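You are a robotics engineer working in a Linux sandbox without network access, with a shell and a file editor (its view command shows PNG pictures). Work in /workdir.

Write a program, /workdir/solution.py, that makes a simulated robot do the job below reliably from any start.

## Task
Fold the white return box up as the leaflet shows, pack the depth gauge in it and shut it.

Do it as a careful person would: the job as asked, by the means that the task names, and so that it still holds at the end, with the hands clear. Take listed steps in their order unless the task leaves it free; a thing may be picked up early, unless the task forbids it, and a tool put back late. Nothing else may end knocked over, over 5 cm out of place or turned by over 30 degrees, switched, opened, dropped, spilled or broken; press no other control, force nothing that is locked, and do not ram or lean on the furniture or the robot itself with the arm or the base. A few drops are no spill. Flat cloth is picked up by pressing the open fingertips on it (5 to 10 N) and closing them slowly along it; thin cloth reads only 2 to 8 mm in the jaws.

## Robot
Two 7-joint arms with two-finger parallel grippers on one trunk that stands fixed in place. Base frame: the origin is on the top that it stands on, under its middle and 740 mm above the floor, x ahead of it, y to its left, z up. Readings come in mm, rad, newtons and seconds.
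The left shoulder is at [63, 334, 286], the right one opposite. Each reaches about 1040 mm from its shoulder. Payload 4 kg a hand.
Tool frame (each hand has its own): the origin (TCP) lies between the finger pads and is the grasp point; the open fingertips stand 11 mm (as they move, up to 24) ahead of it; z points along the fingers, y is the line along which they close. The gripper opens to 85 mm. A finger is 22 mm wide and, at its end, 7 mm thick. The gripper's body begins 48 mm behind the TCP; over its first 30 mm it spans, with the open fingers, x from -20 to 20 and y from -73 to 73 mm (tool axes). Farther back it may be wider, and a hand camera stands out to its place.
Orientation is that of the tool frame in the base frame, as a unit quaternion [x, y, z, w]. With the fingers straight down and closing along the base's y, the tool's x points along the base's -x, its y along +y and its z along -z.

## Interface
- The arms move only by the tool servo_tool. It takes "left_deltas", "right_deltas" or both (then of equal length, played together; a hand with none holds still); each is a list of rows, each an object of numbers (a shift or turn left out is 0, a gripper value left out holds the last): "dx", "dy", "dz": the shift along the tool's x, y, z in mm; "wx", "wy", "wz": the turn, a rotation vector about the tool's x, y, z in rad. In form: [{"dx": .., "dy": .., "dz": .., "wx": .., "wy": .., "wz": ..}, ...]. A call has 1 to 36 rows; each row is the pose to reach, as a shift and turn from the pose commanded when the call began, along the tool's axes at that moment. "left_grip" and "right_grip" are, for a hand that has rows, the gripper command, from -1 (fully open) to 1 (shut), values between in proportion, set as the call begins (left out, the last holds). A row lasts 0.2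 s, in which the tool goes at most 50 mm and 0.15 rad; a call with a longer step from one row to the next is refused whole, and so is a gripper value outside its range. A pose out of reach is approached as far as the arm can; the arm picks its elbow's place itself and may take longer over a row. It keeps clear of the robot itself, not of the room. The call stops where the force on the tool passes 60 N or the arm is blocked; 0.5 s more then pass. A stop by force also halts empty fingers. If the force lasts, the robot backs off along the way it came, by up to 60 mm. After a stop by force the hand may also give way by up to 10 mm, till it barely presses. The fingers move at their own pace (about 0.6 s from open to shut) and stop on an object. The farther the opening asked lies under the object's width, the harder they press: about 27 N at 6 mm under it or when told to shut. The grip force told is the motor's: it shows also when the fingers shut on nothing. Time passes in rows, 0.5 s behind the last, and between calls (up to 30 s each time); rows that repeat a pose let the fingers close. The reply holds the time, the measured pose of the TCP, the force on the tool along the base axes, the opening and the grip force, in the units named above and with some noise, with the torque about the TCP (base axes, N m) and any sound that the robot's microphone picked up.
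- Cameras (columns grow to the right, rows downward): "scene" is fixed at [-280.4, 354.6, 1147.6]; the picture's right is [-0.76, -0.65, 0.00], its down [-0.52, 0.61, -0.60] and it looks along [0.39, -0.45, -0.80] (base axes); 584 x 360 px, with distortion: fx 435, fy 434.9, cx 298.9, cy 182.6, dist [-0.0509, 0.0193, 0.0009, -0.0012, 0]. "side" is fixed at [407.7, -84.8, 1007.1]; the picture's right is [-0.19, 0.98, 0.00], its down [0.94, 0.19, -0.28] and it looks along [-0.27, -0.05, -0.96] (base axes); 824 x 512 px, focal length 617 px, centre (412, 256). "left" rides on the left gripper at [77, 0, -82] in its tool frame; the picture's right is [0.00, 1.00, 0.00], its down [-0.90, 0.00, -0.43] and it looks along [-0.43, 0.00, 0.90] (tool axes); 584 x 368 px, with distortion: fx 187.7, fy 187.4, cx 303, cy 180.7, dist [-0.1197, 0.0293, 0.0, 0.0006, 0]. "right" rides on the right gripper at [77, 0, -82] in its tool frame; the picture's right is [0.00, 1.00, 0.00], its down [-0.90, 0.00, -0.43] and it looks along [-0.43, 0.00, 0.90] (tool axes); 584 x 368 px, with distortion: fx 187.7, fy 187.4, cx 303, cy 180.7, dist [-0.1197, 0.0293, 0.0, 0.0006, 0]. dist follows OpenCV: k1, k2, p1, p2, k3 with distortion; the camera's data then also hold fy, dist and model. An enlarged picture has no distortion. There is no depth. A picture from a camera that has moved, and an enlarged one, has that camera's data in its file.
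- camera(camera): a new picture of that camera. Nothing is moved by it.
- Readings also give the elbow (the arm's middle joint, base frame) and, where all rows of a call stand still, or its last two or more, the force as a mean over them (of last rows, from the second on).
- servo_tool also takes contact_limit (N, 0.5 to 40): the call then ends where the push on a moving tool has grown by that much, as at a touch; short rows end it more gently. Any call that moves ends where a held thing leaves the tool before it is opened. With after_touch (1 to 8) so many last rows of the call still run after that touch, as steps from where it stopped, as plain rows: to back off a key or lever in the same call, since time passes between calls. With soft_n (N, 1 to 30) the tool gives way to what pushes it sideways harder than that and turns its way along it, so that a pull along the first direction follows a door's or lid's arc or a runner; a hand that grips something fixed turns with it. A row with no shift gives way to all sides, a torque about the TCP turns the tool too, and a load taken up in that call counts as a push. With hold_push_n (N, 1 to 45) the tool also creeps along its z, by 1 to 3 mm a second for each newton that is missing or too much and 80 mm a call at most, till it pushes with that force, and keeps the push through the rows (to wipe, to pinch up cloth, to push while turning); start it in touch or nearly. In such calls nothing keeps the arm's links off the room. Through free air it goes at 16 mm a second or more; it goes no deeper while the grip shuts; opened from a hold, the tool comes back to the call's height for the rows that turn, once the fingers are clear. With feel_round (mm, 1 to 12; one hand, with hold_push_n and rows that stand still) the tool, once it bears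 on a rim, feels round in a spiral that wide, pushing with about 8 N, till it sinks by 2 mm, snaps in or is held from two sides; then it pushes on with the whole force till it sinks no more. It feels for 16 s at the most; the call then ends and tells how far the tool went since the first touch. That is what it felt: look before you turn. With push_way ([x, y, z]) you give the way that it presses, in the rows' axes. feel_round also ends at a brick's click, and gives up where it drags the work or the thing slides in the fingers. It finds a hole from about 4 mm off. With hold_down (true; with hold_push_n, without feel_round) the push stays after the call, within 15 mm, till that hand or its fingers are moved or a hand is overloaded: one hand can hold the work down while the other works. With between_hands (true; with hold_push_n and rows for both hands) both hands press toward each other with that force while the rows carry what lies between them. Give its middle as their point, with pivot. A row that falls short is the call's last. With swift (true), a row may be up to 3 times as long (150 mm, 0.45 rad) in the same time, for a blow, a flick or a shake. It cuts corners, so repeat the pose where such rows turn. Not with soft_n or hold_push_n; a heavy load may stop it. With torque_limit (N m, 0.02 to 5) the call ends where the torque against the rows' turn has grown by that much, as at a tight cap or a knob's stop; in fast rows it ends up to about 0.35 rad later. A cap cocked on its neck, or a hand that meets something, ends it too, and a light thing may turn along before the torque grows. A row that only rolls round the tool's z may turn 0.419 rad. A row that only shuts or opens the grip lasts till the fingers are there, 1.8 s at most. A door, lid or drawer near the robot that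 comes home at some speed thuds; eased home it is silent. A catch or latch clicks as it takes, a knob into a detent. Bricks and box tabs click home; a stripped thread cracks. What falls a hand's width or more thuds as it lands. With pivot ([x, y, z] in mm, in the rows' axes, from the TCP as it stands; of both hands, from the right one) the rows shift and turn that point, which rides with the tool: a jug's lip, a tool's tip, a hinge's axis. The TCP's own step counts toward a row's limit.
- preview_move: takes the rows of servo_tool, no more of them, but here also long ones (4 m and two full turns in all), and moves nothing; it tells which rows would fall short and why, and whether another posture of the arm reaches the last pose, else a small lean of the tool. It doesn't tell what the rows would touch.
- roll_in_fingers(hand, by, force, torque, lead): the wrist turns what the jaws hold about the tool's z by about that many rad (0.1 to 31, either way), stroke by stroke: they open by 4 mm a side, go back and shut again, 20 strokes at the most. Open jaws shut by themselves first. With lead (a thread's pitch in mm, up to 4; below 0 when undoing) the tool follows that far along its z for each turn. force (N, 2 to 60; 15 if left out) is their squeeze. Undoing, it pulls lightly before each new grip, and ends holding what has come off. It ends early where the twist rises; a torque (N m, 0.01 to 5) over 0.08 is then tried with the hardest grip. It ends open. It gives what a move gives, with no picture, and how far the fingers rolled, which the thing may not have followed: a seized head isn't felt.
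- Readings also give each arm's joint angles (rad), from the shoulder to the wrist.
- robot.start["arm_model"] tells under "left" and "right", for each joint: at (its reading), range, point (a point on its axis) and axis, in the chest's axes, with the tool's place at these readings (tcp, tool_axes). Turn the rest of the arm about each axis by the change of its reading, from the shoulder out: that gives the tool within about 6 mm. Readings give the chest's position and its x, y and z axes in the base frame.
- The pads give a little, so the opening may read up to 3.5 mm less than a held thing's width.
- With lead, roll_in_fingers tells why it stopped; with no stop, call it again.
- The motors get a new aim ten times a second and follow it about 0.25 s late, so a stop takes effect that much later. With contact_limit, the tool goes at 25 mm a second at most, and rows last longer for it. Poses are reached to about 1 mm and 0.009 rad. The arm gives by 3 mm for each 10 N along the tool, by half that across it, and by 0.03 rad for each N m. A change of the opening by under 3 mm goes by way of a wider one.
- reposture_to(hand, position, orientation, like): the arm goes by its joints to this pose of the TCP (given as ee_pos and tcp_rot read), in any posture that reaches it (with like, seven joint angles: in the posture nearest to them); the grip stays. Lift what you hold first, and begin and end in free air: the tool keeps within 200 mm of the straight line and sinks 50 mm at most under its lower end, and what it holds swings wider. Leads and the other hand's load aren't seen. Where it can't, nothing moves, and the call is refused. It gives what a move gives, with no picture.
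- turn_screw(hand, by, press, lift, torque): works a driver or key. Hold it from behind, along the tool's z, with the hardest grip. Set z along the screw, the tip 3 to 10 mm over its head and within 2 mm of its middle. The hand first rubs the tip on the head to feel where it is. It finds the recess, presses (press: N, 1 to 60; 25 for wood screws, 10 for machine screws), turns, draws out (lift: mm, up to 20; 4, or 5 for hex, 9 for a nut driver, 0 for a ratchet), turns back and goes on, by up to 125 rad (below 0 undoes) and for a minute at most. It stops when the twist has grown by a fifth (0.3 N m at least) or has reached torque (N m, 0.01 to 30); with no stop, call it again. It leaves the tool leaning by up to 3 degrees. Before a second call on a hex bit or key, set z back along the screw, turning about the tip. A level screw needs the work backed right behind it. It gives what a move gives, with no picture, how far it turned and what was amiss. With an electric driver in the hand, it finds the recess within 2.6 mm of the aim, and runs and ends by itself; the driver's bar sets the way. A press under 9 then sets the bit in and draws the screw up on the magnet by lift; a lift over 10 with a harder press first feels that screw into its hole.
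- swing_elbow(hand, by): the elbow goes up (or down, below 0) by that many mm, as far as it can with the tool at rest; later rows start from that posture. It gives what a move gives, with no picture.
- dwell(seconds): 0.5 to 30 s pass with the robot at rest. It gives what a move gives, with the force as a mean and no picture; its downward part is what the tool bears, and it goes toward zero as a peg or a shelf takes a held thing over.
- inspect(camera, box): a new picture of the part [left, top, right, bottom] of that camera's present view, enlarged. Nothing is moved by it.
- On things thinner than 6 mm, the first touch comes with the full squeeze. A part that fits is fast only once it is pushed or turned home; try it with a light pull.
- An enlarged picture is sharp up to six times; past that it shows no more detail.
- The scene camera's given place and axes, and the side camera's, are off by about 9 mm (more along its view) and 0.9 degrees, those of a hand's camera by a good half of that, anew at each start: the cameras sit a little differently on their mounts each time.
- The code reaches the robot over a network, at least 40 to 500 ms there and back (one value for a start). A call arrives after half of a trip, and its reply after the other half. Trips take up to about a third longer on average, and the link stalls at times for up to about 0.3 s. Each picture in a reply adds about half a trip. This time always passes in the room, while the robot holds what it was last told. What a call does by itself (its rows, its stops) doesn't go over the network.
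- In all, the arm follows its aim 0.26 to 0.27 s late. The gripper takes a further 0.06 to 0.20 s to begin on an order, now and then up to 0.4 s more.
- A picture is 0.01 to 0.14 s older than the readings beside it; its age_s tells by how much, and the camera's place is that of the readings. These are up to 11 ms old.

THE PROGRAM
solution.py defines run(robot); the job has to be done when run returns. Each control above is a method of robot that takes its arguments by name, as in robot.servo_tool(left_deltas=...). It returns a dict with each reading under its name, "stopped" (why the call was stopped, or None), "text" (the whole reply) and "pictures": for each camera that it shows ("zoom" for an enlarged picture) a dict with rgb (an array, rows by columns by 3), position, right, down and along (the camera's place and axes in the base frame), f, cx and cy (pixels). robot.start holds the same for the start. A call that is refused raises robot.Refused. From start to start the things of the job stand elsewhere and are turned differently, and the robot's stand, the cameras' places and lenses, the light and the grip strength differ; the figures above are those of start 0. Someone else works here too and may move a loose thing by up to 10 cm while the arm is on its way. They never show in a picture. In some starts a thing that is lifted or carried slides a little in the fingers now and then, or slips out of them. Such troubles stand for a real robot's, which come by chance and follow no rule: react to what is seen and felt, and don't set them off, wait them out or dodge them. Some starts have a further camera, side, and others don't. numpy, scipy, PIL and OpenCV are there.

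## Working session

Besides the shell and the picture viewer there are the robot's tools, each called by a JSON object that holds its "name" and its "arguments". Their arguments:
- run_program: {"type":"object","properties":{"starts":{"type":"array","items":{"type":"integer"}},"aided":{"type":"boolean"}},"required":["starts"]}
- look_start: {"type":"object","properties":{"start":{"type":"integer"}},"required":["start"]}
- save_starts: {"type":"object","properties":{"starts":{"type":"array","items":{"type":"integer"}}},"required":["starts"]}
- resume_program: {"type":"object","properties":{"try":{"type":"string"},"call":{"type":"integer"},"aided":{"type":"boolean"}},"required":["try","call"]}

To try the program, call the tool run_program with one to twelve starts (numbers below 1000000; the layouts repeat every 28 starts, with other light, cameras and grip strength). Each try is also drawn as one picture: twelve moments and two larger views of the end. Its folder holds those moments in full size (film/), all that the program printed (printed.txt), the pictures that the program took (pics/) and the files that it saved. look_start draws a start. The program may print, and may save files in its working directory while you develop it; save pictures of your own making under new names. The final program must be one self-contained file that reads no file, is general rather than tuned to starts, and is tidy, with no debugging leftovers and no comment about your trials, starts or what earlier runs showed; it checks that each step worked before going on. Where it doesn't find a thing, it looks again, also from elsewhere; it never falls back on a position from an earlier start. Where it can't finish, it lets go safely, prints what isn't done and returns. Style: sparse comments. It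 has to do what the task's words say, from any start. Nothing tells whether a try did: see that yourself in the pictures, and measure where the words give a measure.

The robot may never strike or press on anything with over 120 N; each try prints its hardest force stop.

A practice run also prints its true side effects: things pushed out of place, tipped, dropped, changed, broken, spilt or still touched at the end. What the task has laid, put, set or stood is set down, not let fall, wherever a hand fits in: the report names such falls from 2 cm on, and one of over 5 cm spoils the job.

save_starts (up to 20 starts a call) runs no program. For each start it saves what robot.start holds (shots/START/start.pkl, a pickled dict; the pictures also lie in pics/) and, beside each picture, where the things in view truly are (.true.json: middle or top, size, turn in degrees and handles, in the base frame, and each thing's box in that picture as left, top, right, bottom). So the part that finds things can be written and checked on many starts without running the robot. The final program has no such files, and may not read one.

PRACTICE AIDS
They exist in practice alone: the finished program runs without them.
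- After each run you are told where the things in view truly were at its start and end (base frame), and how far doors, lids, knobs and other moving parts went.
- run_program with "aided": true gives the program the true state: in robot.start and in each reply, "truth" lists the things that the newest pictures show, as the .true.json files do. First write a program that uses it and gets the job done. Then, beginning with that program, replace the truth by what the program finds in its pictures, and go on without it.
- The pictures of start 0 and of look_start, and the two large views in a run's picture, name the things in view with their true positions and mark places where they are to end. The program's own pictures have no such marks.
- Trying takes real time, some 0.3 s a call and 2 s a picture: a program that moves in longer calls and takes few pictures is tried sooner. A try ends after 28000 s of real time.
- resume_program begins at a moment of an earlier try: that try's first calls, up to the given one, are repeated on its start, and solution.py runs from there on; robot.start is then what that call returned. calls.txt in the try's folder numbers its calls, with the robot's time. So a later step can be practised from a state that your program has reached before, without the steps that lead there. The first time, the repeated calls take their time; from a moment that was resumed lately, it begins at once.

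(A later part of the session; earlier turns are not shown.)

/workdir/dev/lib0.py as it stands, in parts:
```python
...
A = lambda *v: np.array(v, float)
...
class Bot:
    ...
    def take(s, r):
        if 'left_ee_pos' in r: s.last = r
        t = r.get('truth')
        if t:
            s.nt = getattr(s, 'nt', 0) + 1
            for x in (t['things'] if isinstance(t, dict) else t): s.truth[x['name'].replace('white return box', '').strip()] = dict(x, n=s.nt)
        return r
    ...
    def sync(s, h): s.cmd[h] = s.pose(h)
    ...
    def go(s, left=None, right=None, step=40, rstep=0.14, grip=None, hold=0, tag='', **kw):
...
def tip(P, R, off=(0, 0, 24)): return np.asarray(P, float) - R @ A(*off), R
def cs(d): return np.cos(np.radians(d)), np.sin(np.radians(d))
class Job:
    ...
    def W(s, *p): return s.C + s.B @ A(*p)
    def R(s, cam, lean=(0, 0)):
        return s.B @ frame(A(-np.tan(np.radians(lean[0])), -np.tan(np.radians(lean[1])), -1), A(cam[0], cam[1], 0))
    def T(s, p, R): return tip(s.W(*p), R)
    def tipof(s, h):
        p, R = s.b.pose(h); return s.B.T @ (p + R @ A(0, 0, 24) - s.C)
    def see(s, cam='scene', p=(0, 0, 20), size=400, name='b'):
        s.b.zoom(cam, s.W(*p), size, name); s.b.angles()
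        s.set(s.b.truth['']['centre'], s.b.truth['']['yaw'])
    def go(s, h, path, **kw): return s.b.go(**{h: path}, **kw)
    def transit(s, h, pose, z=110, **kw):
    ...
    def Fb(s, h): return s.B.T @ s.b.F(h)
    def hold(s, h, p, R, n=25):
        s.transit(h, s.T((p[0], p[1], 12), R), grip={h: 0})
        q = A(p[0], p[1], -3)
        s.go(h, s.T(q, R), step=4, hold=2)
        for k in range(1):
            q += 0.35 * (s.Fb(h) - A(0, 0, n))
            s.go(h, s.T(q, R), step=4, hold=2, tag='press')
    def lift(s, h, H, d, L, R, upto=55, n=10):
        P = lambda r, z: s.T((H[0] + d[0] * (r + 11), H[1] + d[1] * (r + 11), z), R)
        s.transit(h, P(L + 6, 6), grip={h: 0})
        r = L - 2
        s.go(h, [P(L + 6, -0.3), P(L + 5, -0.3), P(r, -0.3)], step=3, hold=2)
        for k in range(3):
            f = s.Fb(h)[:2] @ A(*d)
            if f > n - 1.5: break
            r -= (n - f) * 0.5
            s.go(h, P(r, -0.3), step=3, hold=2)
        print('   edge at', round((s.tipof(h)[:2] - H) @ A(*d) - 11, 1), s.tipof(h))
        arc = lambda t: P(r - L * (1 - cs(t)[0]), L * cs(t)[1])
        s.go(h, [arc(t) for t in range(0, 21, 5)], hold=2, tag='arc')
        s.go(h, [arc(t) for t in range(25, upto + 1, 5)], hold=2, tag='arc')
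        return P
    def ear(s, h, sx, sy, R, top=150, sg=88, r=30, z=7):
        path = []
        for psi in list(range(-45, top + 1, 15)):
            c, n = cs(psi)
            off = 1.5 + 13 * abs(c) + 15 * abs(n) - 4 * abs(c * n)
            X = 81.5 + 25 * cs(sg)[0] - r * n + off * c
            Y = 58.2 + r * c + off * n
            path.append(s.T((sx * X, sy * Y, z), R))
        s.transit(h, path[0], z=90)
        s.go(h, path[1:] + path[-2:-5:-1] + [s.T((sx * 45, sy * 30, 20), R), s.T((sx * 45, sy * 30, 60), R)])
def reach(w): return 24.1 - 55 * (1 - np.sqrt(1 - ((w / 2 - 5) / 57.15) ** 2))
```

View /workdir/v/a.png

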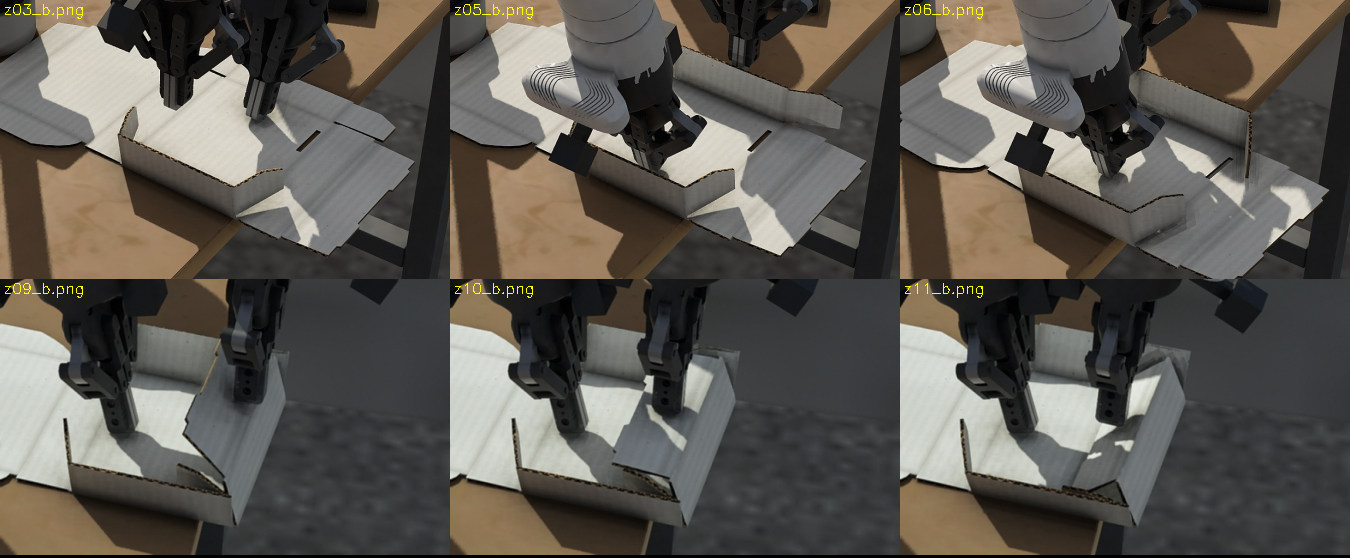

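View /workdir/runs/015_start27/film.png

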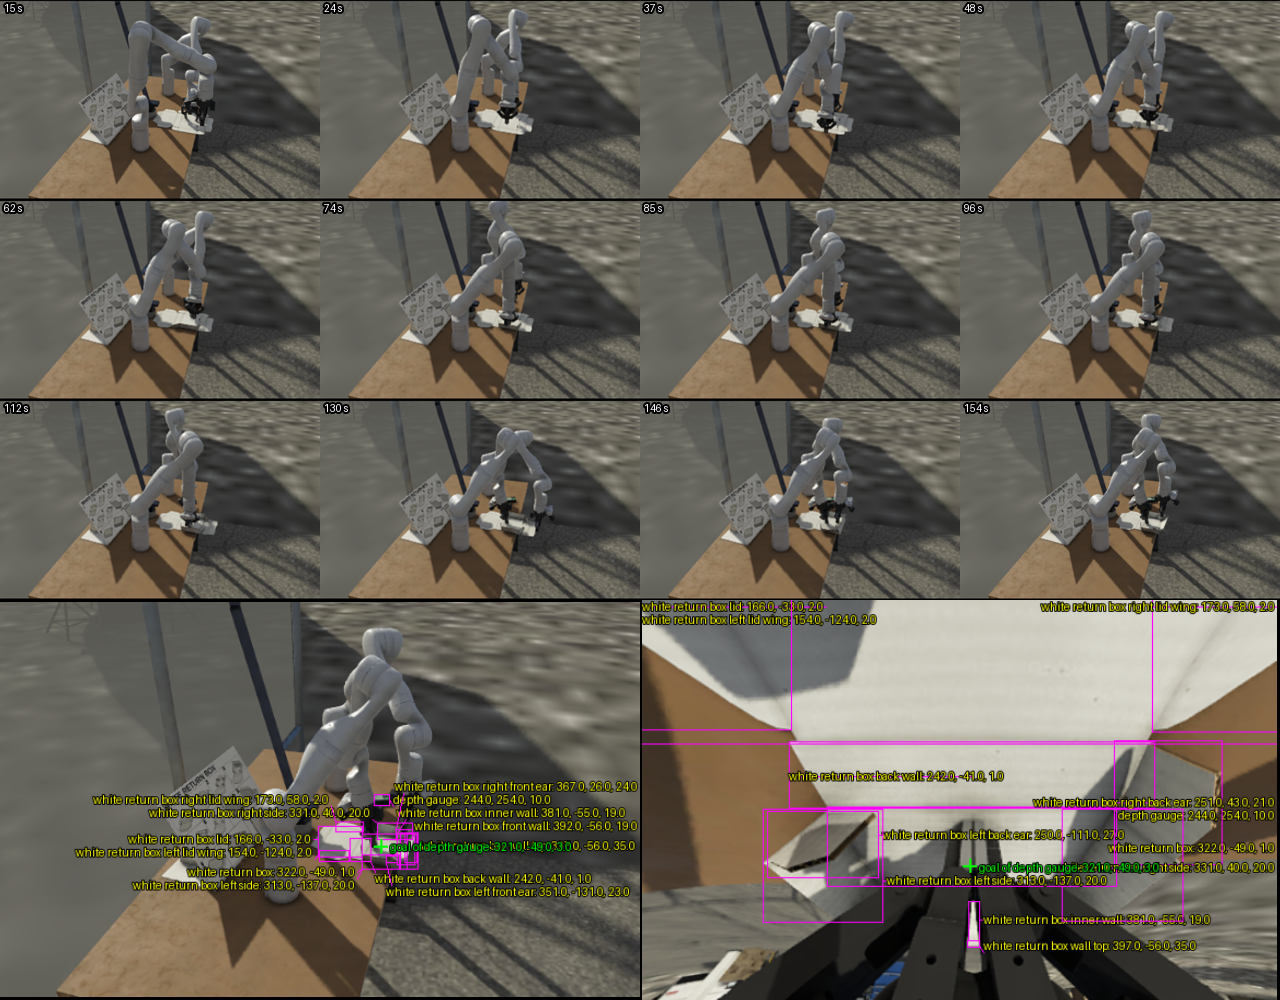

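```bash
cd /workdir; cat > dev/e8.py <<'E'
def run(robot):
    b = Bot(robot); j = Job(b, (296, -17), 89)
    h = 'left'; R = j.R((1, 0)); sx = 1
    for sy in (-1, 1):
        path = []
        for psi in list(range(-45, 151, 15)):
            c, n = cs(psi)
            off = 1.5 + 13 * abs(c) + 15 * abs(n) - 4 * abs(c * n)
            path.append(j.T((sx * (82.4 - 30 * n + off * c), sy * (58.2 + 30 * c + off * n), 7), R))
        j.transit(h, path[0], z=90)
        for k in (0, 3, 6, 9, 12):
            j.go(h, path[max(k - 2, 0):k + 1], hold=2)
            print(k, j.tipof(h), j.Fb(h), j.tipof('right'), j.Fb('right'), end=''); j.see('side')
        j.go(h, path[-2:-5:-1] + [j.T((sx * 45, sy * 30, 20), R), j.T((sx * 45, sy * 30, 60), R)], hold=2)
        print(k, j.tipof(h), j.Fb(h), j.tipof('right'), j.Fb('right'), end=''); j.see('side')
E
cat dev/lib0.py dev/e8.py > solution.py
```

```text
(no output)
```

{"name": "resume_program", "arguments": {"try": "015_start27", "call": 42, "aided": true}}

```text
start 27: the program ran to its end; ended at 123 s after 27 calls; force stops 0; side effects: return box is still touched; picture: runs/016_start27/film.png
truly, at the start (base frame, mm): white return box middle [241.0, -110.0, 2.0], turned 81.0 degrees; depth gauge middle [244.0, 254.0, 10.0], turned 22.0 degrees; white return box inside top [240.0, -110.0, 3.0], turned 81.0 degrees; white return box inner wall middle [366.0, -131.0, 2.0], turned to -0.0 degrees (shut 90.0, open 0.0); white return box wall top middle [344.0, -127.0, 2.0], turned to -0.0 degrees (shut 90.0, open 0.0); white return box left front ear middle [306.0, -223.0, 2.0], turned to -0.0 degrees (shut 90.0, open 0.0); white return box front wall middle [321.0, -123.0, 2.0], turned to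 -0.0 degrees (shut 90.0, open 0.0); white return box right front ear middle [339.0, -24.0, 2.0], turned to -0.0 degrees (shut 90.0, open 0.0); white return box left side middle [225.0, -210.0, 2.0], turned to 0.0 degrees (shut 90.0, open 0.0); white return box right side middle [257.0, -10.0, 2.0], turned to 0.0 degrees (shut 90.0, open 0.0)
truly, at the end (base frame, mm): white return box middle [296.0, -16.0, 1.0], turned 89.0 degrees; depth gauge middle [244.0, 254.0, 10.0], turned 22.0 degrees; white return box inside top [294.0, -16.0, 3.0], turned 89.0 degrees; white return box left side middle [294.0, -101.0, 21.0], turned to 79.3 degrees (shut 90.0, open 0.0); white return box left front ear middle [362.0, -80.0, 25.0], turned to 68.8 degrees (shut 90.0, open 0.0); white return box left back ear middle [229.0, -80.0, 24.0], turned to 69.4 degrees (shut 90.0, open 0.0); white return box right back ear middle [230.0, 50.0, 25.0], turned to 67.8 degrees (shut 90.0, open 0.0); white return box right side middle [297.0, 69.0, 21.0], turned to 78.4 degrees (shut 90.0, open 0.0); white return box front wall middle [377.0, -18.0, 2.0], turned to -0.0 degrees (shut 90.0, open 0.0); white return box back wall middle [215.0, -15.0, 2.0], turned to 0.2 degrees (shut 90.0, open 0.0); white return box right front ear middle [364.0, 46.0, 25.0], turned to 68.6 degrees (shut 90.0, open 0.0); white return box wall top middle [400.0, -18.0, 2.0], turned to -0.0 degrees (shut 90.0, open 0.0); white return box inner wall middle [423.0, -18.0, 2.0], turned to -0.0 degrees (shut 90.0, open 0.0); white return box lid middle [139.0, -14.0, 2.0], turned to -0.1 degrees (shut 90.0, open 0.0); white return box right lid wing middle [138.0, 78.0, 2.0], turned to 0.0 degrees (shut 90.0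, open 0.0); white return box left lid wing middle [135.0, -105.0, 2.0], turned to 0.1 degrees (shut 90.0, open 0.0)
truly, parts that move: white return box inner wall turns from 90 (shut) to 0 (open) degrees: -0 at the start, -0 to -0 on the way, -0 at the end; white return box wall top turns from 90 (shut) to 0 (open) degrees: -0 at the start, -0 to -0 on the way, -0 at the end; white return box left front ear turns from 90 (shut) to 0 (open) degrees: -0 at the start, -53.9 to 70.5 on the way, 68.8 at the end; white return box front wall turns from 90 (shut) to 0 (open) degrees: -0 at the start, -0 to -0 on the way, -0 at the end; white return box right front ear turns from 90 (shut) to 0 (open) degrees: -0 at the start, -54.9 to 127.7 on the way, 68.6 at the end; white return box left side turns from 90 (shut) to 0 (open) degrees: 0 at the start, 0 to 153 on the way, 79.3 at the end; white return box right side turns from 90 (shut) to 0 (open) degrees: 0 at the start, 0 to 153.3 on the way, 78.4 at the end; white return box back wall turns from 90 (shut) to 0 (open) degrees: 0 at the start, 0 to 0.2 on the way, 0.2 at the end
0 [116.7 -67.4   8.7] [ 0.1 -0.1 -0.1] [-44.6  -0.    6. ] [-2.7  1.1 25.3]    lbe=69 lfe=69 ls=79 rbe=-26 rfe=-26 rs=89 [296.0, -17.0, 1.0] 89.0 0
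3 [ 96.4 -88.2   6.8] [0.3 0.2 0.2] [-44.5  -0.1   6. ] [-2.9  1.2 25.1]    lbe=69 lfe=69 ls=79 rbe=-26 rfe=-2 rs=89 [296.0, -17.0, 1.0] 89.0 0
6 [ 74.8 -93.    7.1] [ 1.  -0.6  0.4] [-44.5  -0.1   6. ] [-2.4  0.8 24.9]    lbe=69 lfe=69 ls=79 rbe=-26 rfe=35 rs=91 [296.0, -17.0, 1.0] 89.0 0
9 [ 53.5 -75.    7.4] [ 0.  -0.5  0.1] [-44.4  -0.1   6. ] [-2.7  0.9 25.2]    lbe=69 lfe=69 ls=79 rbe=-26 rfe=85 rs=92 [296.0, -17.0, 1.0] 89.0 0
12 [ 47.2 -50.4   6.6] [ 0.1 -0.6  0.2] [-44.4  -0.1   6. ] [-2.5  0.8 24.7]    lbe=69 lfe=69 ls=79 rbe=-26 rfe=128 rs=89 [296.0, -17.0, 1.0] 89.0 0
12 [ 45.9 -28.6  60.1] [0.3 0.1 0.9] [-44.4  -0.1   6. ] [-2.   0.6 24.9]    lbe=69 lfe=69 ls=79 rbe=-26 rfe=69 rs=79 [296.0, -17.0, 1.0] 89.0 0
0 [119.1  66.6   6.3] [-0.   0.  -0.2] [-44.3  -0.1   6. ] [-2.2  0.8 24.9]    lbe=69 lfe=69 ls=79 rbe=-26 rfe=69 rs=79 [296.0, -16.0, 1.0] 89.0 0
3 [97.1 89.4  6.5] [ 0.3  0.  -0.1] [-45.2  -0.2   6. ] [-2.3  0.7 24.8]    lbe=69 lfe=69 ls=79 rbe=-2 rfe=69 rs=86 [296.0, -16.0, 1.0] 89.0 0
6 [74.5 93.6  6.8] [0.7 0.2 0.1] [-45.2  -0.3   6. ] [-1.9  0.8 25. ]    lbe=69 lfe=69 ls=79 rbe=34 rfe=69 rs=91 [296.0, -16.0, 1.0] 89.0 0
9 [52.6 75.6  6.7] [0.1 0.3 0.2] [-45.2  -0.3   6. ] [-1.9  1.  24.7]    lbe=69 lfe=69 ls=79 rbe=85 rfe=69 rs=92 [296.0, -16.0, 1.0] 89.0 0
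12 [46.1 51.7  6.7] [-0.5  0.3  0.4] [-45.2  -0.3   6. ] [-1.9  1.  25. ]    lbe=69 lfe=69 ls=79 rbe=126 rfe=69 rs=89 [296.0, -16.0, 1.0] 89.0 0
12 [46.  30.7 59.5] [ 0.6 -0.2  0.8] [-45.1  -0.3   6. ] [-1.9  0.7 24.8]    lbe=69 lfe=69 ls=79 rbe=68 rfe=69 rs=78 [296.0, -16.0, 1.0] 89.0 0
```

```bash
cd /workdir; python3 - <<'E'
s=open('dev/lib0.py').read()
a=s.index('    def ear(s'); b=s.index('def reach')
s=s[:a]+'''    def ear(s, h, sx, sy, R, top=152, r=32, z=7):
        def P(psi, z=z, off=14.3):
            c, n = cs(psi)
            return s.T((sx * (82 - r * n + off * c), sy * (58.2 + r * c + off * n), z), R)
        s.transit(h, P(-50, off=17), z=90)
        s.go(h, [P(t) for t in np.linspace(-40, top, 14)], hold=8)
        s.go(h, [P(t) for t in np.linspace(top - 15, 55, 6)] + [P(55, 60)])
'''+s[b:]
open('dev/lib0.py','w').write(s)
E
cat > dev/e7.py <<'E'
def run(robot):
    b = Bot(robot); j = Job(b, (295, -17), 89)
    b.go(left=(b.cmd['left'][0] + A(0, 0, 60), b.cmd['left'][1]), right=b.cmd['right'], hold=4, grip={'left': 0}); b.sync('left'); b.sync('right')
    for sx, h, g in ((-1, 'right', 'left'), (1, 'left', 'right')):
        R = j.R((sx, 0))
        j.transit(h, j.T((sx * 150, 0, 90), R))
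        j.hold(g, (-sx * 45, 0), j.R((-sx, 0), (-sx * 20, 0)))
        P = j.lift(h, A(sx * 81.5, 0), (sx, 0), 39, R)
        push = lambda t, r=30: P(r * cs(t)[0] + 1.5 * cs(t)[1], 1.5 + r * cs(t)[1] - 1.5 * cs(t)[0])
        see = lambda: j.see('side')
        j.go(h, [P(12, 30)] + [push(t) for t in range(80, 161, 10)], step=6, hold=2, tag='push')
        b.take(robot.dwell(seconds=4))
        j.go(h, [push(t) for t in range(150, 69, -20)], hold=1)
        j.ear(h, sx, -1, R); j.ear(h, sx, 1, R); see()
    h = 'left'; R = j.R((0, -1))
    j.transit(h, j.T((0, -170, 90), R))
    j.hold('right', (0, 42), j.R((0, 1), (0, 15)))
    def see(): j.see('scene', (0, -50, 20), 330)
    see()
    P = j.lift(h, A(0, -100.5), (0, -1), 42.5, R, upto=55, n=9)
    see()
    push = lambda t, r=32: P(r * cs(t)[0] + 1.5 * cs(t)[1], 1.5 + r * cs(t)[1] - 1.5 * cs(t)[0])
    j.go(h, [P(12, 32)] + [push(t) for t in range(80, 101, 10)], step=6, hold=2, tag='push'); see()
    j.go(h, [push(t) for t in range(110, 131, 10)], step=6, hold=2, tag='push'); see()
    j.go(h, [push(t) for t in range(140, 151, 10)], step=6, hold=2, tag='push'); see()
    b.take(robot.dwell(seconds=3))
    j.go(h, [push(t) for t in range(140, 49, -15)], hold=2); see()
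E
cat dev/lib0.py dev/e7.py > solution.py
```

```text
(no output)
```

{"name": "resume_program", "arguments": {"try": "006_start27", "call": 6, "aided": true}}

```text
start 27: the program ran to its end; ended at 158 s after 62 calls; force stops 0; side effects: return box is still touched; picture: runs/017_start27/film.png
truly, at the start (base frame, mm): white return box middle [241.0, -110.0, 2.0], turned 81.0 degrees; depth gauge middle [244.0, 254.0, 10.0], turned 22.0 degrees; white return box inside top [240.0, -110.0, 3.0], turned 81.0 degrees; white return box inner wall middle [366.0, -131.0, 2.0], turned to -0.0 degrees (shut 90.0, open 0.0); white return box wall top middle [344.0, -127.0, 2.0], turned to -0.0 degrees (shut 90.0, open 0.0); white return box left front ear middle [306.0, -223.0, 2.0], turned to -0.0 degrees (shut 90.0, open 0.0); white return box front wall middle [321.0, -123.0, 2.0], turned to -0.0 degrees (shut 90.0, open 0.0); white return box right front ear middle [339.0, -24.0, 2.0], turned to -0.0 degrees (shut 90.0, open 0.0); white return box left side middle [225.0, -210.0, 2.0], turned to 0.0 degrees (shut 90.0, open 0.0); white return box right side middle [257.0, -10.0, 2.0], turned to 0.0 degrees (shut 90.0, open 0.0)
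truly, at the end (base frame, mm): white return box middle [294.0, -16.0, 1.0], turned 89.0 degrees; depth gauge middle [244.0, 254.0, 10.0], turned 22.0 degrees; white return box inside top [293.0, -16.0, 3.0], turned 89.0 degrees; white return box inner wall middle [399.0, -18.0, 28.0], turned to 1.5 degrees (shut 90.0, open 0.0); white return box back wall middle [213.0, -15.0, 1.0], turned to 0.2 degrees (shut 90.0, open 0.0); white return box wall top middle [396.0, -18.0, 5.0], turned to 80.4 degrees (shut 90.0, open 0.0); white return box front wall middle [376.0, -18.0, 2.0], turned to 0.5 degrees (shut 90.0, open 0.0); white return box right back ear middle [216.0, 85.0, 7.0], turned to -1.2 degrees (shut 90.0, open 0.0); white return box left back ear middle [212.0, -116.0, 2.0], turned to 0.5 degrees (shut 90.0, open 0.0); white return box right side middle [296.0, 84.0, 7.0], turned to 17.7 degrees (shut 90.0, open 0.0); white return box lid middle [137.0, -14.0, 2.0], turned to -0.1 degrees (shut 90.0, open 0.0); white return box left side middle [293.0, -118.0, 2.0], turned to 0.2 degrees (shut 90.0, open 0.0); white return box left front ear middle [375.0, -119.0, 2.0], turned to 0.3 degrees (shut 90.0, open 0.0); white return box right front ear middle [379.0, 82.0, 7.0], turned to -1.3 degrees (shut 90.0, open 0.0); white return box right lid wing middle [136.0, 77.0, 2.0], turned to 0.0 degrees (shut 90.0, open 0.0); white return box left lid wing middle [133.0, -105.0, 2.0], turned to 0.1 degrees (shut 90.0, open 0.0)
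truly, parts that move: white return box inner wall turns from 90 (shut) to 0 (open) degrees: -0 at the start, -0 to 14.4 on the way, 1.5 at the end; white return box wall top turns from 90 (shut) to 0 (open) degrees: -0 at the start, -0 to 140.6 on the way, 80.4 at the end; white return box left front ear turns from 90 (shut) to 0 (open) degrees: -0 at the start, -0 to 0.4 on the way, 0.3 at the end; white return box front wall turns from 90 (shut) to 0 (open) degrees: -0 at the start, -0 to 7 on the way, 0.5 at the end; white return box right front ear turns from 90 (shut) to 0 (open) degrees: -0 at the start, -3.5 to 0.6 on the way, -1.3 at the end; white return box left side turns from 90 (shut) to 0 (open) degrees: 0 at the start, 0 to 0.5 on the way, 0.2 at the end; white return box right side turns from 90 (shut) to 0 (open) degrees: 0 at the start, 0 to 53.8 on the way, 17.7 at the end; white return box back wall turns from 90 (shut) to 0 (open) degrees: 0 at the start, 0 to 0.2 on the way, 0.2 at the end
press   t=34.7 | l err[ 1.6 -2.1  9.3] 0.3d F[-1.9  1.1 23.4] o0.1  
   edge at 38.7 [-131.2    0.6    0. ]
arc     t=42.4 | r err[-0.8 -0.3  0.1] 0.2d F[ 0.2 -0.9 -0. ] o0.0  
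arc     t=44.8 | r err[-0.9  0.8  0.4] 0.2d F[-0.2 -0.1 -0.1] o0.0  
push    t=48.0 | r err[-0.1  0.1  0.3] 0.2d F[ 0.2 -0.1 -0.1] o0.0  
     [296.0, -17.0, 1.0] 89.0 0
press   t=82.4 | r err[0.7 1.5 9.2] 0.4d F[-1.6 -0.1 24. ] o0.0  
   edge at 39.3 [131.8  -0.4   0.8]
arc     t=90.1 | l err[-0.6  4.  -0.8] 0.9d F[ 1.   8.1 -1.9] o0.1  
arc     t=92.5 | l err[-0.2  3.1  1.5] 0.5d F[-0.8  6.8  3.8] o0.1  
push    t=95.8 | l err[ 1.3 -1.3  0.7] 0.2d F[-0.1 -0.3 -0.1] o0.1  
    rs=18 [296.0, -17.0, 2.0] 89.0 0
press   t=135.3 | r err[0.7 1.4 9.7] 0.3d F[-0.6 -2.3 23.3] o0.0  
    rs=18 [295.0, -17.0, 1.0] 89.0 0
   edge at 44.0 [  -0.5 -155.5    2. ]
arc     t=144.3 | l err[ 6.8 -0.7  2.7] 1.0d F[ 8.5 -0.3  0.6] o0.1  
arc     t=146.7 | l err[ 7.2 -0.5  3.3] 0.8d F[7.3 1.  3.5] o0.1  
    fw=4 iw=14 rs=18 wt=37 [294.0, -17.0, 1.0] 89.0 0
push    t=148.8 | l err[ 3.4 -1.5  1.8] 0.4d F[2.9 0.2 2. ] o0.1  
    fw=3 iw=8 rs=18 wt=85 [294.0, -17.0, 1.0] 89.0 0
push    t=150.5 | l err[ 1.7 -1.3  1.3] 0.3d F[ 2.5 -1.4  1.7] o0.1  
    fw=2 iw=8 rs=18 wt=119 [294.0, -17.0, 1.0] 89.0 0
push    t=152.0 | l err[ 1.6 -1.5  1.1] 0.3d F[ 2.3 -0.8  1.9] o0.1  
    iw=8 rs=18 wt=140 [294.0, -17.0, 1.0] 89.0 0
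    rs=18 wt=80 [294.0, -16.0, 1.0] 89.0 0
```

```bash
cd /workdir; python3 - <<'E'
s=open('dev/lib0.py').read()
a=s.index('    def lift(s'); b=s.index('    def ear(s')
s=s[:a]+'''    def lift(s, h, H, d, L, R, n=16, upto=55, first=28):
        P = lambda r, z: s.T((H[0] + d[0] * (r + 11), H[1] + d[1] * (r + 11), z), R)
        fo = lambda: s.Fb(h)[:2] @ A(*d)
        s.transit(h, P(L + 6, 6), grip={h: 0})
        for attempt in range(3):
            r = L - 5
            s.go(h, [P(L + 6, -0.3), P(L + 3, -0.3), P(r, -0.3)], step=3, hold=2)
            for k in range(3):
                if fo() > n - 2: break
                r -= (n - fo()) * 0.5
                s.go(h, P(r, -0.3), step=3, hold=2)
            e = (s.tipof(h)[:2] - H) @ A(*d) - 11
            print('   edge %.1f r %.1f z %.1f' % (e, r, s.tipof(h)[2]), s.Fb(h), end=' ')
            arc = lambda t: P(r - L * (1 - cs(t)[0]), L * cs(t)[1])
            s.go(h, [arc(t) for t in np.linspace(0, first, 8)], hold=3)
            print(s.Fb(h), end=' '); ok = fo() > 4
            s.go(h, [P(L + 6, L * cs(first)[1] - 3), P(L + 6, 0.5)], step=8)
            if ok: break
            n += 3
        t0 = 11
        arc = lambda t: P(L * cs(t)[0] - 5, 0.5 + L * (cs(t)[1] - cs(t0)[1]))
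        s.go(h, [P(L + 1, 0.5)] + [arc(t) for t in np.linspace(t0, upto, 9)], step=4, hold=2)
        print(s.Fb(h))
        return P
'''+s[b:]
open('dev/lib0.py','w').write(s)
E
cat > dev/e7.py <<'E'
def run(robot):
    b = Bot(robot); j = Job(b, (295, -17), 89)
    b.go(left=(b.cmd['left'][0] + A(0, 0, 60), b.cmd['left'][1]), right=b.cmd['right'], hold=4, grip={'left': 0}); b.sync('left'); b.sync('right')
    for sx, h, g in ((-1, 'right', 'left'), (1, 'left', 'right')):
        R = j.R((sx, 0))
        j.transit(h, j.T((sx * 150, 0, 90), R))
        j.hold(g, (-sx * 45, 0), j.R((-sx, 0), (-sx * 20, 0)), 32)
        P = j.lift(h, A(sx * 81.5, 0), (sx, 0), 39, R)
        push = lambda t, r=30: P(r * cs(t)[0] + 1.5 * cs(t)[1], 1.5 + r * cs(t)[1] - 1.5 * cs(t)[0])
        see = lambda: j.see('side')
        j.go(h, [push(t) for t in range(70, 161, 10)], step=6, hold=2, tag='push')
        b.take(robot.dwell(seconds=4))
        j.go(h, [push(t) for t in range(150, 69, -20)], hold=1)
        j.ear(h, sx, -1, R); j.ear(h, sx, 1, R); see()
    h = 'left'; R = j.R((0, -1))
    j.transit(h, j.T((0, -170, 90), R))
    j.hold('right', (0, 42), j.R((0, 1), (0, 15)), 32)
    def see(): j.see('scene', (0, -50, 20), 330)
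    see()
    P = j.lift(h, A(0, -100.5), (0, -1), 42.5, R, n=13)
    see()
    push = lambda t, r=32: P(r * cs(t)[0] + 1.5 * cs(t)[1], 1.5 + r * cs(t)[1] - 1.5 * cs(t)[0])
    j.go(h, [push(t) for t in range(70, 131, 10)], step=6, hold=2, tag='push'); see()
    j.go(h, [push(t) for t in range(140, 151, 10)], step=6, hold=2, tag='push'); see()
    b.take(robot.dwell(seconds=3))
    j.go(h, [push(t) for t in range(140, 49, -15)], hold=2); see()
    P = j.lift(h, A(0, -61.5), (0, -1), 40.5, R)
    see()
    j.go(h, [push(t, 30) for t in range(70, 96, 5)], step=6, hold=2, tag='push'); see()
    b.take(robot.dwell(seconds=3))
    j.go(h, [push(t, 30) for t in range(85, 29, -15)], hold=2); see()
E
cat dev/lib0.py dev/e7.py > solution.py
```

```text
(no output)
```

{"name": "resume_program", "arguments": {"try": "006_start27", "call": 6, "aided": true}}

```text
start 27: the program ran to its end; ended at 220 s after 89 calls; force stops 0; side effects: return box is still touched; picture: runs/018_start27/film.png
truly, at the start (base frame, mm): white return box middle [241.0, -110.0, 2.0], turned 81.0 degrees; depth gauge middle [244.0, 254.0, 10.0], turned 22.0 degrees; white return box inside top [240.0, -110.0, 3.0], turned 81.0 degrees; white return box inner wall middle [366.0, -131.0, 2.0], turned to -0.0 degrees (shut 90.0, open 0.0); white return box wall top middle [344.0, -127.0, 2.0], turned to -0.0 degrees (shut 90.0, open 0.0); white return box left front ear middle [306.0, -223.0, 2.0], turned to -0.0 degrees (shut 90.0, open 0.0); white return box front wall middle [321.0, -123.0, 2.0], turned to -0.0 degrees (shut 90.0, open 0.0); white return box right front ear middle [339.0, -24.0, 2.0], turned to -0.0 degrees (shut 90.0, open 0.0); white return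 box left side middle [225.0, -210.0, 2.0], turned to 0.0 degrees (shut 90.0, open 0.0); white return box right side middle [257.0, -10.0, 2.0], turned to 0.0 degrees (shut 90.0, open 0.0)
truly, at the end (base frame, mm): white return box middle [293.0, -15.0, 1.0], turned 88.0 degrees; depth gauge middle [244.0, 254.0, 10.0], turned 22.0 degrees; white return box inside top [292.0, -15.0, 3.0], turned 88.0 degrees; white return box inner wall middle [410.0, -18.0, 15.0], turned to 0.5 degrees (shut 90.0, open 0.0); white return box back wall middle [212.0, -13.0, 1.0], turned to 0.3 degrees (shut 90.0, open 0.0); white return box wall top middle [396.0, -18.0, -2.0], turned to 58.8 degrees (shut 90.0, open 0.0); white return box front wall middle [374.0, -17.0, -2.0], turned to -10.0 degrees (shut 90.0, open 0.0); white return box right back ear middle [234.0, 48.0, 23.0], turned to 83.4 degrees (shut 90.0, open 0.0); white return box left back ear middle [230.0, -76.0, 24.0], turned to 82.4 degrees (shut 90.0, open 0.0); white return box right front ear middle [357.0, 43.0, 23.0], turned to 79.6 degrees (shut 90.0, open 0.0); white return box left front ear middle [353.0, -77.0, 24.0], turned to 81.5 degrees (shut 90.0, open 0.0); white return box right side middle [295.0, 68.0, 21.0], turned to 83.7 degrees (shut 90.0, open 0.0); white return box left side middle [291.0, -99.0, 21.0], turned to 82.0 degrees (shut 90.0, open 0.0); white return box lid middle [136.0, -11.0, 2.0], turned to -0.2 degrees (shut 90.0, open 0.0); white return box left lid wing middle [131.0, -102.0, 2.0], turned to 0.1 degrees (shut 90.0, open 0.0); white return box right lid wing middle [136.0, 80.0, 2.0], turned to 0.0 degrees (shut 90.0, open 0.0)
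truly, parts that move: white return box inner wall turns from 90 (shut) to 0 (open) degrees: -0 at the start, -1 to 15.4 on the way, 0.5 at the end; white return box wall top turns from 90 (shut) to 0 (open) degrees: -0 at the start, -0 to 137.8 on the way, 58.8 at the end; white return box left front ear turns from 90 (shut) to 0 (open) degrees: -0 at the start, -34.7 to 150.2 on the way, 81.5 at the end; white return box front wall turns from 90 (shut) to 0 (open) degrees: -0 at the start, -21.8 to 6.3 on the way, -10 at the end; white return box right front ear turns from 90 (shut) to 0 (open) degrees: -0 at the start, -51.8 to 147 on the way, 79.6 at the end; white return box left side turns from 90 (shut) to 0 (open) degrees: 0 at the start, 0 to 148.1 on the way, 82 at the end; white return box right side turns from 90 (shut) to 0 (open) degrees: 0 at the start, -0.1 to 152.5 on the way, 83.7 at the end; white return box back wall turns from 90 (shut) to 0 (open) degrees: 0 at the start, 0 to 0.3 on the way, 0.3 at the end
press   t=35.5 | l err[ 0.8 -1.6 11.7] 0.3d F[-2.5  2.7 31.3] o0.1  
   edge 38.7 r 30.4 z 0.2 [-15.6  -2.2   5.8] [-14.   -2.3   2. ] [-8.2 -0.7  4.5]
push    t=52.6 | r err[-0.3 -3.5  5.9] 0.3d F[ 0.2 -9.7 15.6] o0.0  
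    lbe=82 lfe=82 ls=82 [296.0, -17.0, 1.0] 88.0 0
press   t=86.5 | r err[ 0.1 -0.1 11.2] 0.4d F[-1.9 -2.5 30.2] o0.0  
   edge 39.8 r 31.2 z 0.8 [16.2 -2.3  4.5] [15.5 -0.3  2.2] [ 6.3 -0.3  3.7]
push    t=103.2 | l err[1.8 3.  5.8] 0.4d F[ 1.1 11.3 16.3] o0.1  
    lbe=82 lfe=82 ls=82 rbe=84 rfe=80 rs=84 [295.0, -16.0, 1.0] 89.0 0
press   t=142.8 | r err[-0.1  0.8 12. ] 0.3d F[-0.3 -4.9 30.7] o0.0  
    lbe=82 lfe=82 ls=82 rbe=84 rfe=80 rs=84 [294.0, -17.0, 1.0] 89.0 0
   edge 43.3 r 33.2 z 2.5 [ -0.  -12.   -0.1] [  0.8 -12.1   2.4] [ 1.5 -8.5  4.1]
    fw=-4 iw=15 lbe=82 lfe=82 ls=82 rbe=84 rfe=80 rs=84 wt=40 [292.0, -16.0, 1.0] 89.0 0
push    t=162.1 | l err[ 2.  -1.4  3.7] 0.1d F[-0.4  1.1  6.9] o0.1  
    fw=-17 iw=13 lbe=82 lfe=82 ls=82 rbe=84 rfe=80 rs=84 wt=119 [292.0, -16.0, 1.0] 89.0 0
push    t=163.6 | l err[ 0.4 -1.1  4.5] 0.4d F[-2.3  2.1  7.5] o0.1  
    fw=-22 iw=13 lbe=82 lfe=82 ls=82 rbe=84 rfe=80 rs=84 wt=136 [292.0, -16.0, 1.0] 89.0 0
    fw=-18 iw=3 lbe=82 lfe=82 ls=82 rbe=84 rfe=80 rs=84 wt=73 [293.0, -16.0, 1.0] 89.0 0
   edge 12.0 r 11.2 z 0.5 [ 0.1 -1.   1.2] [-0.2 -0.2 -0.1]    edge 9.4 r 6.9 z 1.2 [ 0.  -2.4  2.7] [-0.   0.2  0.1]    edge 5.3 r 2.1 z 1.7 [-0.  -3.3  4. ] [-0.1 -0.1  0.4] [-0.   0.2  0.3]
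    fw=-10 lbe=82 lfe=82 ls=82 rbe=84 rfe=80 rs=84 wt=59 [293.0, -15.0, 1.0] 89.0 0
push    t=215.0 | l err[ 0.9 -1.7  0.3] 0.3d F[ 0.2 -0.1  0. ] o0.1  
    fw=-10 lbe=82 lfe=82 ls=82 rbe=84 rfe=80 rs=84 wt=59 [293.0, -15.0, 1.0] 89.0 0
    fw=-10 lbe=82 lfe=82 ls=82 rbe=83 rfe=80 rs=84 wt=59 [293.0, -15.0, 1.0] 88.0 0
```

```bash
cd /workdir; grep -n "" runs/018_start27/calls.txt | sed -n 50,62p | tr '\n' ';'; cat > dev/e9.py <<'E'
def run(robot):
    b = Bot(robot); j = Job(b, (294, -17), 88.6)
    h = 'left'; R = j.R((0, -1))
    def see(): j.see('scene', (0, -50, 20), 330)
    L = 42.5
    P = j.lift(h, A(0, -100.5), (0, -1), L, R, n=13, upto=45)
    see()
    def fold(t, L, rise):
        c, n = cs(t); m = L * cs(11)[1]; k = min(1, (t - 45) / 45)
        if t <= 90: return P(L * c - 5 + 5 * k, 0.5 + L * n - m + rise * k)
        return P((L - m) * c + 1.5 * n - 1.5, 0.5 + rise + (L - m) * n - 1.5 * c)
    j.go(h, [fold(t, L, 6) for t in range(50, 91, 10)], step=6, hold=2, tag='push'); see()
    j.go(h, [fold(t, L, 6) for t in range(100, 131, 10)], step=6, hold=2, tag='push'); see()
    j.go(h, [fold(t, L, 6) for t in range(140, 151, 10)], step=6, hold=2, tag='push'); see()
    b.take(robot.dwell(seconds=3))
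    j.go(h, [fold(t, L, 6) for t in range(140, 49, -15)], hold=2); see()
    L = 40.5
    P = j.lift(h, A(0, -61.5), (0, -1), L, R, upto=45)
    see()
    j.go(h, [fold(t, L, 0) for t in range(50, 91, 10)], step=6, hold=2, tag='push'); see()
    b.take(robot.dwell(seconds=3))
    j.go(h, [fold(t, L, 0) for t in range(80, 44, -10)] + [P(45, 30)], hold=2); see()
E
cat dev/lib0.py dev/e9.py > solution.py
```

```text
50:50 132.7 s servo_tool;51:51 139.7 s servo_tool;52:52 141.5 s servo_tool;53:53 142.8 s servo_tool;54:54 142.9 s inspect;55:55 145.1 s servo_tool;56:56 147.5 s servo_tool;57:57 148.7 s servo_tool;58:58 149.9 s servo_tool;59:59 152.7 s servo_tool;60:60 154.4 s servo_tool;61:61 159.4 s servo_tool;62:62 159.5 s inspect;
```

{"name": "resume_program", "arguments": {"try": "018_start27", "call": 54, "aided": true}}

```text
start 27: the program ran to its end; ended at 220 s after 43 calls; force stops 0; side effects: return box is still touched; picture: runs/019_start27/film.png
truly, at the start (base frame, mm): white return box middle [241.0, -110.0, 2.0], turned 81.0 degrees; depth gauge middle [244.0, 254.0, 10.0], turned 22.0 degrees; white return box inside top [240.0, -110.0, 3.0], turned 81.0 degrees; white return box inner wall middle [366.0, -131.0, 2.0], turned to -0.0 degrees (shut 90.0, open 0.0); white return box wall top middle [344.0, -127.0, 2.0], turned to -0.0 degrees (shut 90.0, open 0.0); white return box left front ear middle [306.0, -223.0, 2.0], turned to -0.0 degrees (shut 90.0, open 0.0); white return box front wall middle [321.0, -123.0, 2.0], turned to -0.0 degrees (shut 90.0, open 0.0); white return box right front ear middle [339.0, -24.0, 2.0], turned to -0.0 degrees (shut 90.0, open 0.0); white return box left side middle [225.0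, -210.0, 2.0], turned to 0.0 degrees (shut 90.0, open 0.0); white return box right side middle [257.0, -10.0, 2.0], turned to 0.0 degrees (shut 90.0, open 0.0)
truly, at the end (base frame, mm): white return box middle [294.0, -15.0, 1.0], turned 89.0 degrees; depth gauge middle [244.0, 254.0, 10.0], turned 22.0 degrees; white return box inside top [293.0, -15.0, 3.0], turned 89.0 degrees; white return box back wall middle [213.0, -13.0, 1.0], turned to 0.3 degrees (shut 90.0, open 0.0); white return box inner wall middle [420.0, -18.0, 7.0], turned to 0.3 degrees (shut 90.0, open 0.0); white return box wall top middle [398.0, -17.0, 1.0], turned to 15.4 degrees (shut 90.0, open 0.0); white return box right back ear middle [235.0, 48.0, 23.0], turned to 82.5 degrees (shut 90.0, open 0.0); white return box left back ear middle [232.0, -76.0, 24.0], turned to 82.2 degrees (shut 90.0, open 0.0); white return box front wall middle [376.0, -17.0, 1.0], turned to -1.7 degrees (shut 90.0, open 0.0); white return box right front ear middle [358.0, 44.0, 23.0], turned to 79.7 degrees (shut 90.0, open 0.0); white return box left front ear middle [354.0, -77.0, 24.0], turned to 82.2 degrees (shut 90.0, open 0.0); white return box right side middle [296.0, 69.0, 21.0], turned to 83.8 degrees (shut 90.0, open 0.0); white return box left side middle [292.0, -99.0, 21.0], turned to 82.2 degrees (shut 90.0, open 0.0); white return box lid middle [137.0, -12.0, 2.0], turned to -0.2 degrees (shut 90.0, open 0.0); white return box left lid wing middle [133.0, -103.0, 2.0], turned to 0.1 degrees (shut 90.0, open 0.0); white return box right lid wing middle [137.0, 80.0, 2.0], turned to 0.0 degrees (shut 90.0, open 0.0)
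truly, parts that move: white return box inner wall turns from 90 (shut) to 0 (open) degrees: -0 at the start, -0 to 14.1 on the way, 0.3 at the end; white return box wall top turns from 90 (shut) to 0 (open) degrees: -0 at the start, -0 to 20.4 on the way, 15.4 at the end; white return box left front ear turns from 90 (shut) to 0 (open) degrees: -0 at the start, -37 to 151.5 on the way, 82.2 at the end; white return box front wall turns from 90 (shut) to 0 (open) degrees: -0 at the start, -7.2 to 7.1 on the way, -1.7 at the end; white return box right front ear turns from 90 (shut) to 0 (open) degrees: -0 at the start, -53 to 147.3 on the way, 79.7 at the end; white return box left side turns from 90 (shut) to 0 (open) degrees: 0 at the start, 0 to 148.7 on the way, 82.2 at the end; white return box right side turns from 90 (shut) to 0 (open) degrees: 0 at the start, 0 to 152.8 on the way, 83.8 at the end; white return box back wall turns from 90 (shut) to 0 (open) degrees: 0 at the start, 0 to 0.3 on the way, 0.3 at the end
   edge 44.7 r 35.4 z 3.0 [  0.1 -11.7   0.2] [ -0.  -11.    1.6] [  0.6 -13.1   3.9]
    fw=5 iw=14 lbe=82 lfe=82 ls=82 rbe=82 rfe=80 rs=84 wt=15 [294.0, -16.0, 1.0] 89.0 0
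push    t=159.1 | l err[0.9 0.1 0.7] 0.3d F[-0.1 -0.2  0.1] o0.0  
    lbe=82 lfe=82 ls=82 rbe=82 rfe=80 rs=84 wt=20 [294.0, -16.0, 1.0] 89.0 0
push    t=161.8 | l err[ 1.1  0.7 -0.2] 0.3d F[-0.2 -0.3 -0.1] o0.0  
    lbe=82 lfe=82 ls=82 rbe=82 rfe=80 rs=84 wt=20 [294.0, -16.0, 1.0] 89.0 0
push    t=163.7 | l err[ 1.2  0.3 -0.5] 0.4d F[ 0.1 -0.4 -0.1] o0.0  
    lbe=82 lfe=82 ls=82 rbe=82 rfe=80 rs=84 wt=20 [294.0, -16.0, 1.0] 89.0 0
    lbe=82 lfe=82 ls=82 rbe=82 rfe=80 rs=84 wt=20 [294.0, -15.0, 1.0] 89.0 0
   edge 14.3 r 12.6 z 1.2 [ 0.7 -2.5  3.4] [-0.1  0.1  0. ]    edge 11.3 r 8.6 z 1.4 [ 0.6 -3.1  4.2] [ 0.3 -0.  -0. ]    edge 6.9 r 4.2 z 2.1 [ 0.4 -3.7  5. ] [ 0.2 -0.1  0. ] [-0.3 -0.   0. ]
    fw=-2 lbe=82 lfe=82 ls=82 rbe=82 rfe=80 rs=84 wt=15 [294.0, -15.0, 1.0] 89.0 0
push    t=214.3 | l err[ 1.  -0.   0.8] 0.3d F[-0.4 -0.1  0.1] o0.0  
    fw=-2 lbe=82 lfe=82 ls=82 rbe=82 rfe=80 rs=84 wt=15 [294.0, -15.0, 1.0] 89.0 0
    fw=-2 lbe=82 lfe=82 ls=82 rbe=82 rfe=80 rs=84 wt=15 [294.0, -15.0, 1.0] 89.0 0
```

```bash
cd /workdir; sed -n 62,72p runs/018_start27/calls.txt | tr '\n' ';'; cat > dev/e10.py <<'E'
def run(robot):
    b = Bot(robot); j = Job(b, (293, -16), 88.6)
    h = 'left'; R = j.R((0, -1))
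    def see(): j.see('scene', (0, -50, 20), 260)
    P = lambda r, z: j.T((0, -61.5 - r - 11, z), R)
    j.go(h, [P(80, 30), P(60, -30), P(30, -30)] + [P(33 * cs(t)[0] if t < 30 else 41 * cs(t)[0] - 1, 33 * cs(t)[1] - 2) for t in range(-20, 91, 10)], hold=2, tag='wall'); see()
    b.take(robot.dwell(seconds=3))
    j.go(h, [P(40, 30), P(60, 60)], hold=1); see()
    def D(y, z, w, a):
        R = j.R((1, 0), (0, -a)); c, n = cs(a)
        return tip(j.W(0, y + c * w / 2, z + n * w / 2), R, (0, 0, reach(w)))
    j.transit(h, D(-100, 25, 85, 30), grip={h: 85}, z=130)
    j.go(h, [D(-85, 28, 85, 30), D(-63, 36, 85, 30)], step=6, hold=2, tag='wall'); see()
    j.go(h, [D(-63, 36, 85, 35)], hold=1)
    for w in (68, 51, 34): j.go(h, D(-63, 36, w, 35), grip={h: w}, hold=1)
    see()
    j.go(h, D(-63, 36, 34, 15), rstep=.06, hold=2, tag='a15'); see()
    j.go(h, D(-63, 32, 34, 0), rstep=.06, hold=2, tag='a0'); see()
    for z in (22, 12, 6): j.go(h, D(-63, z, 34, 0), step=3, hold=2, tag='z%d' % z); see()
    for w in (26, 18, 10, 0):
        j.go(h, D(-63, 6, max(w, 10), 0), grip={h: w}, hold=3, tag='sq%d' % w); print(b.last['left_finger_force'], end=''); see()
E
cat dev/lib0.py dev/e10.py > solution.py
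```

```text
62 159.5 s inspect;63 162.1 s servo_tool;64 162.2 s inspect;65 163.6 s servo_tool;66 163.6 s inspect;67 167.3 s dwell;68 169.6 s servo_tool;69 169.7 s inspect;70 172.1 s servo_tool;71 174.5 s servo_tool;72 176.1 s servo_tool;
```

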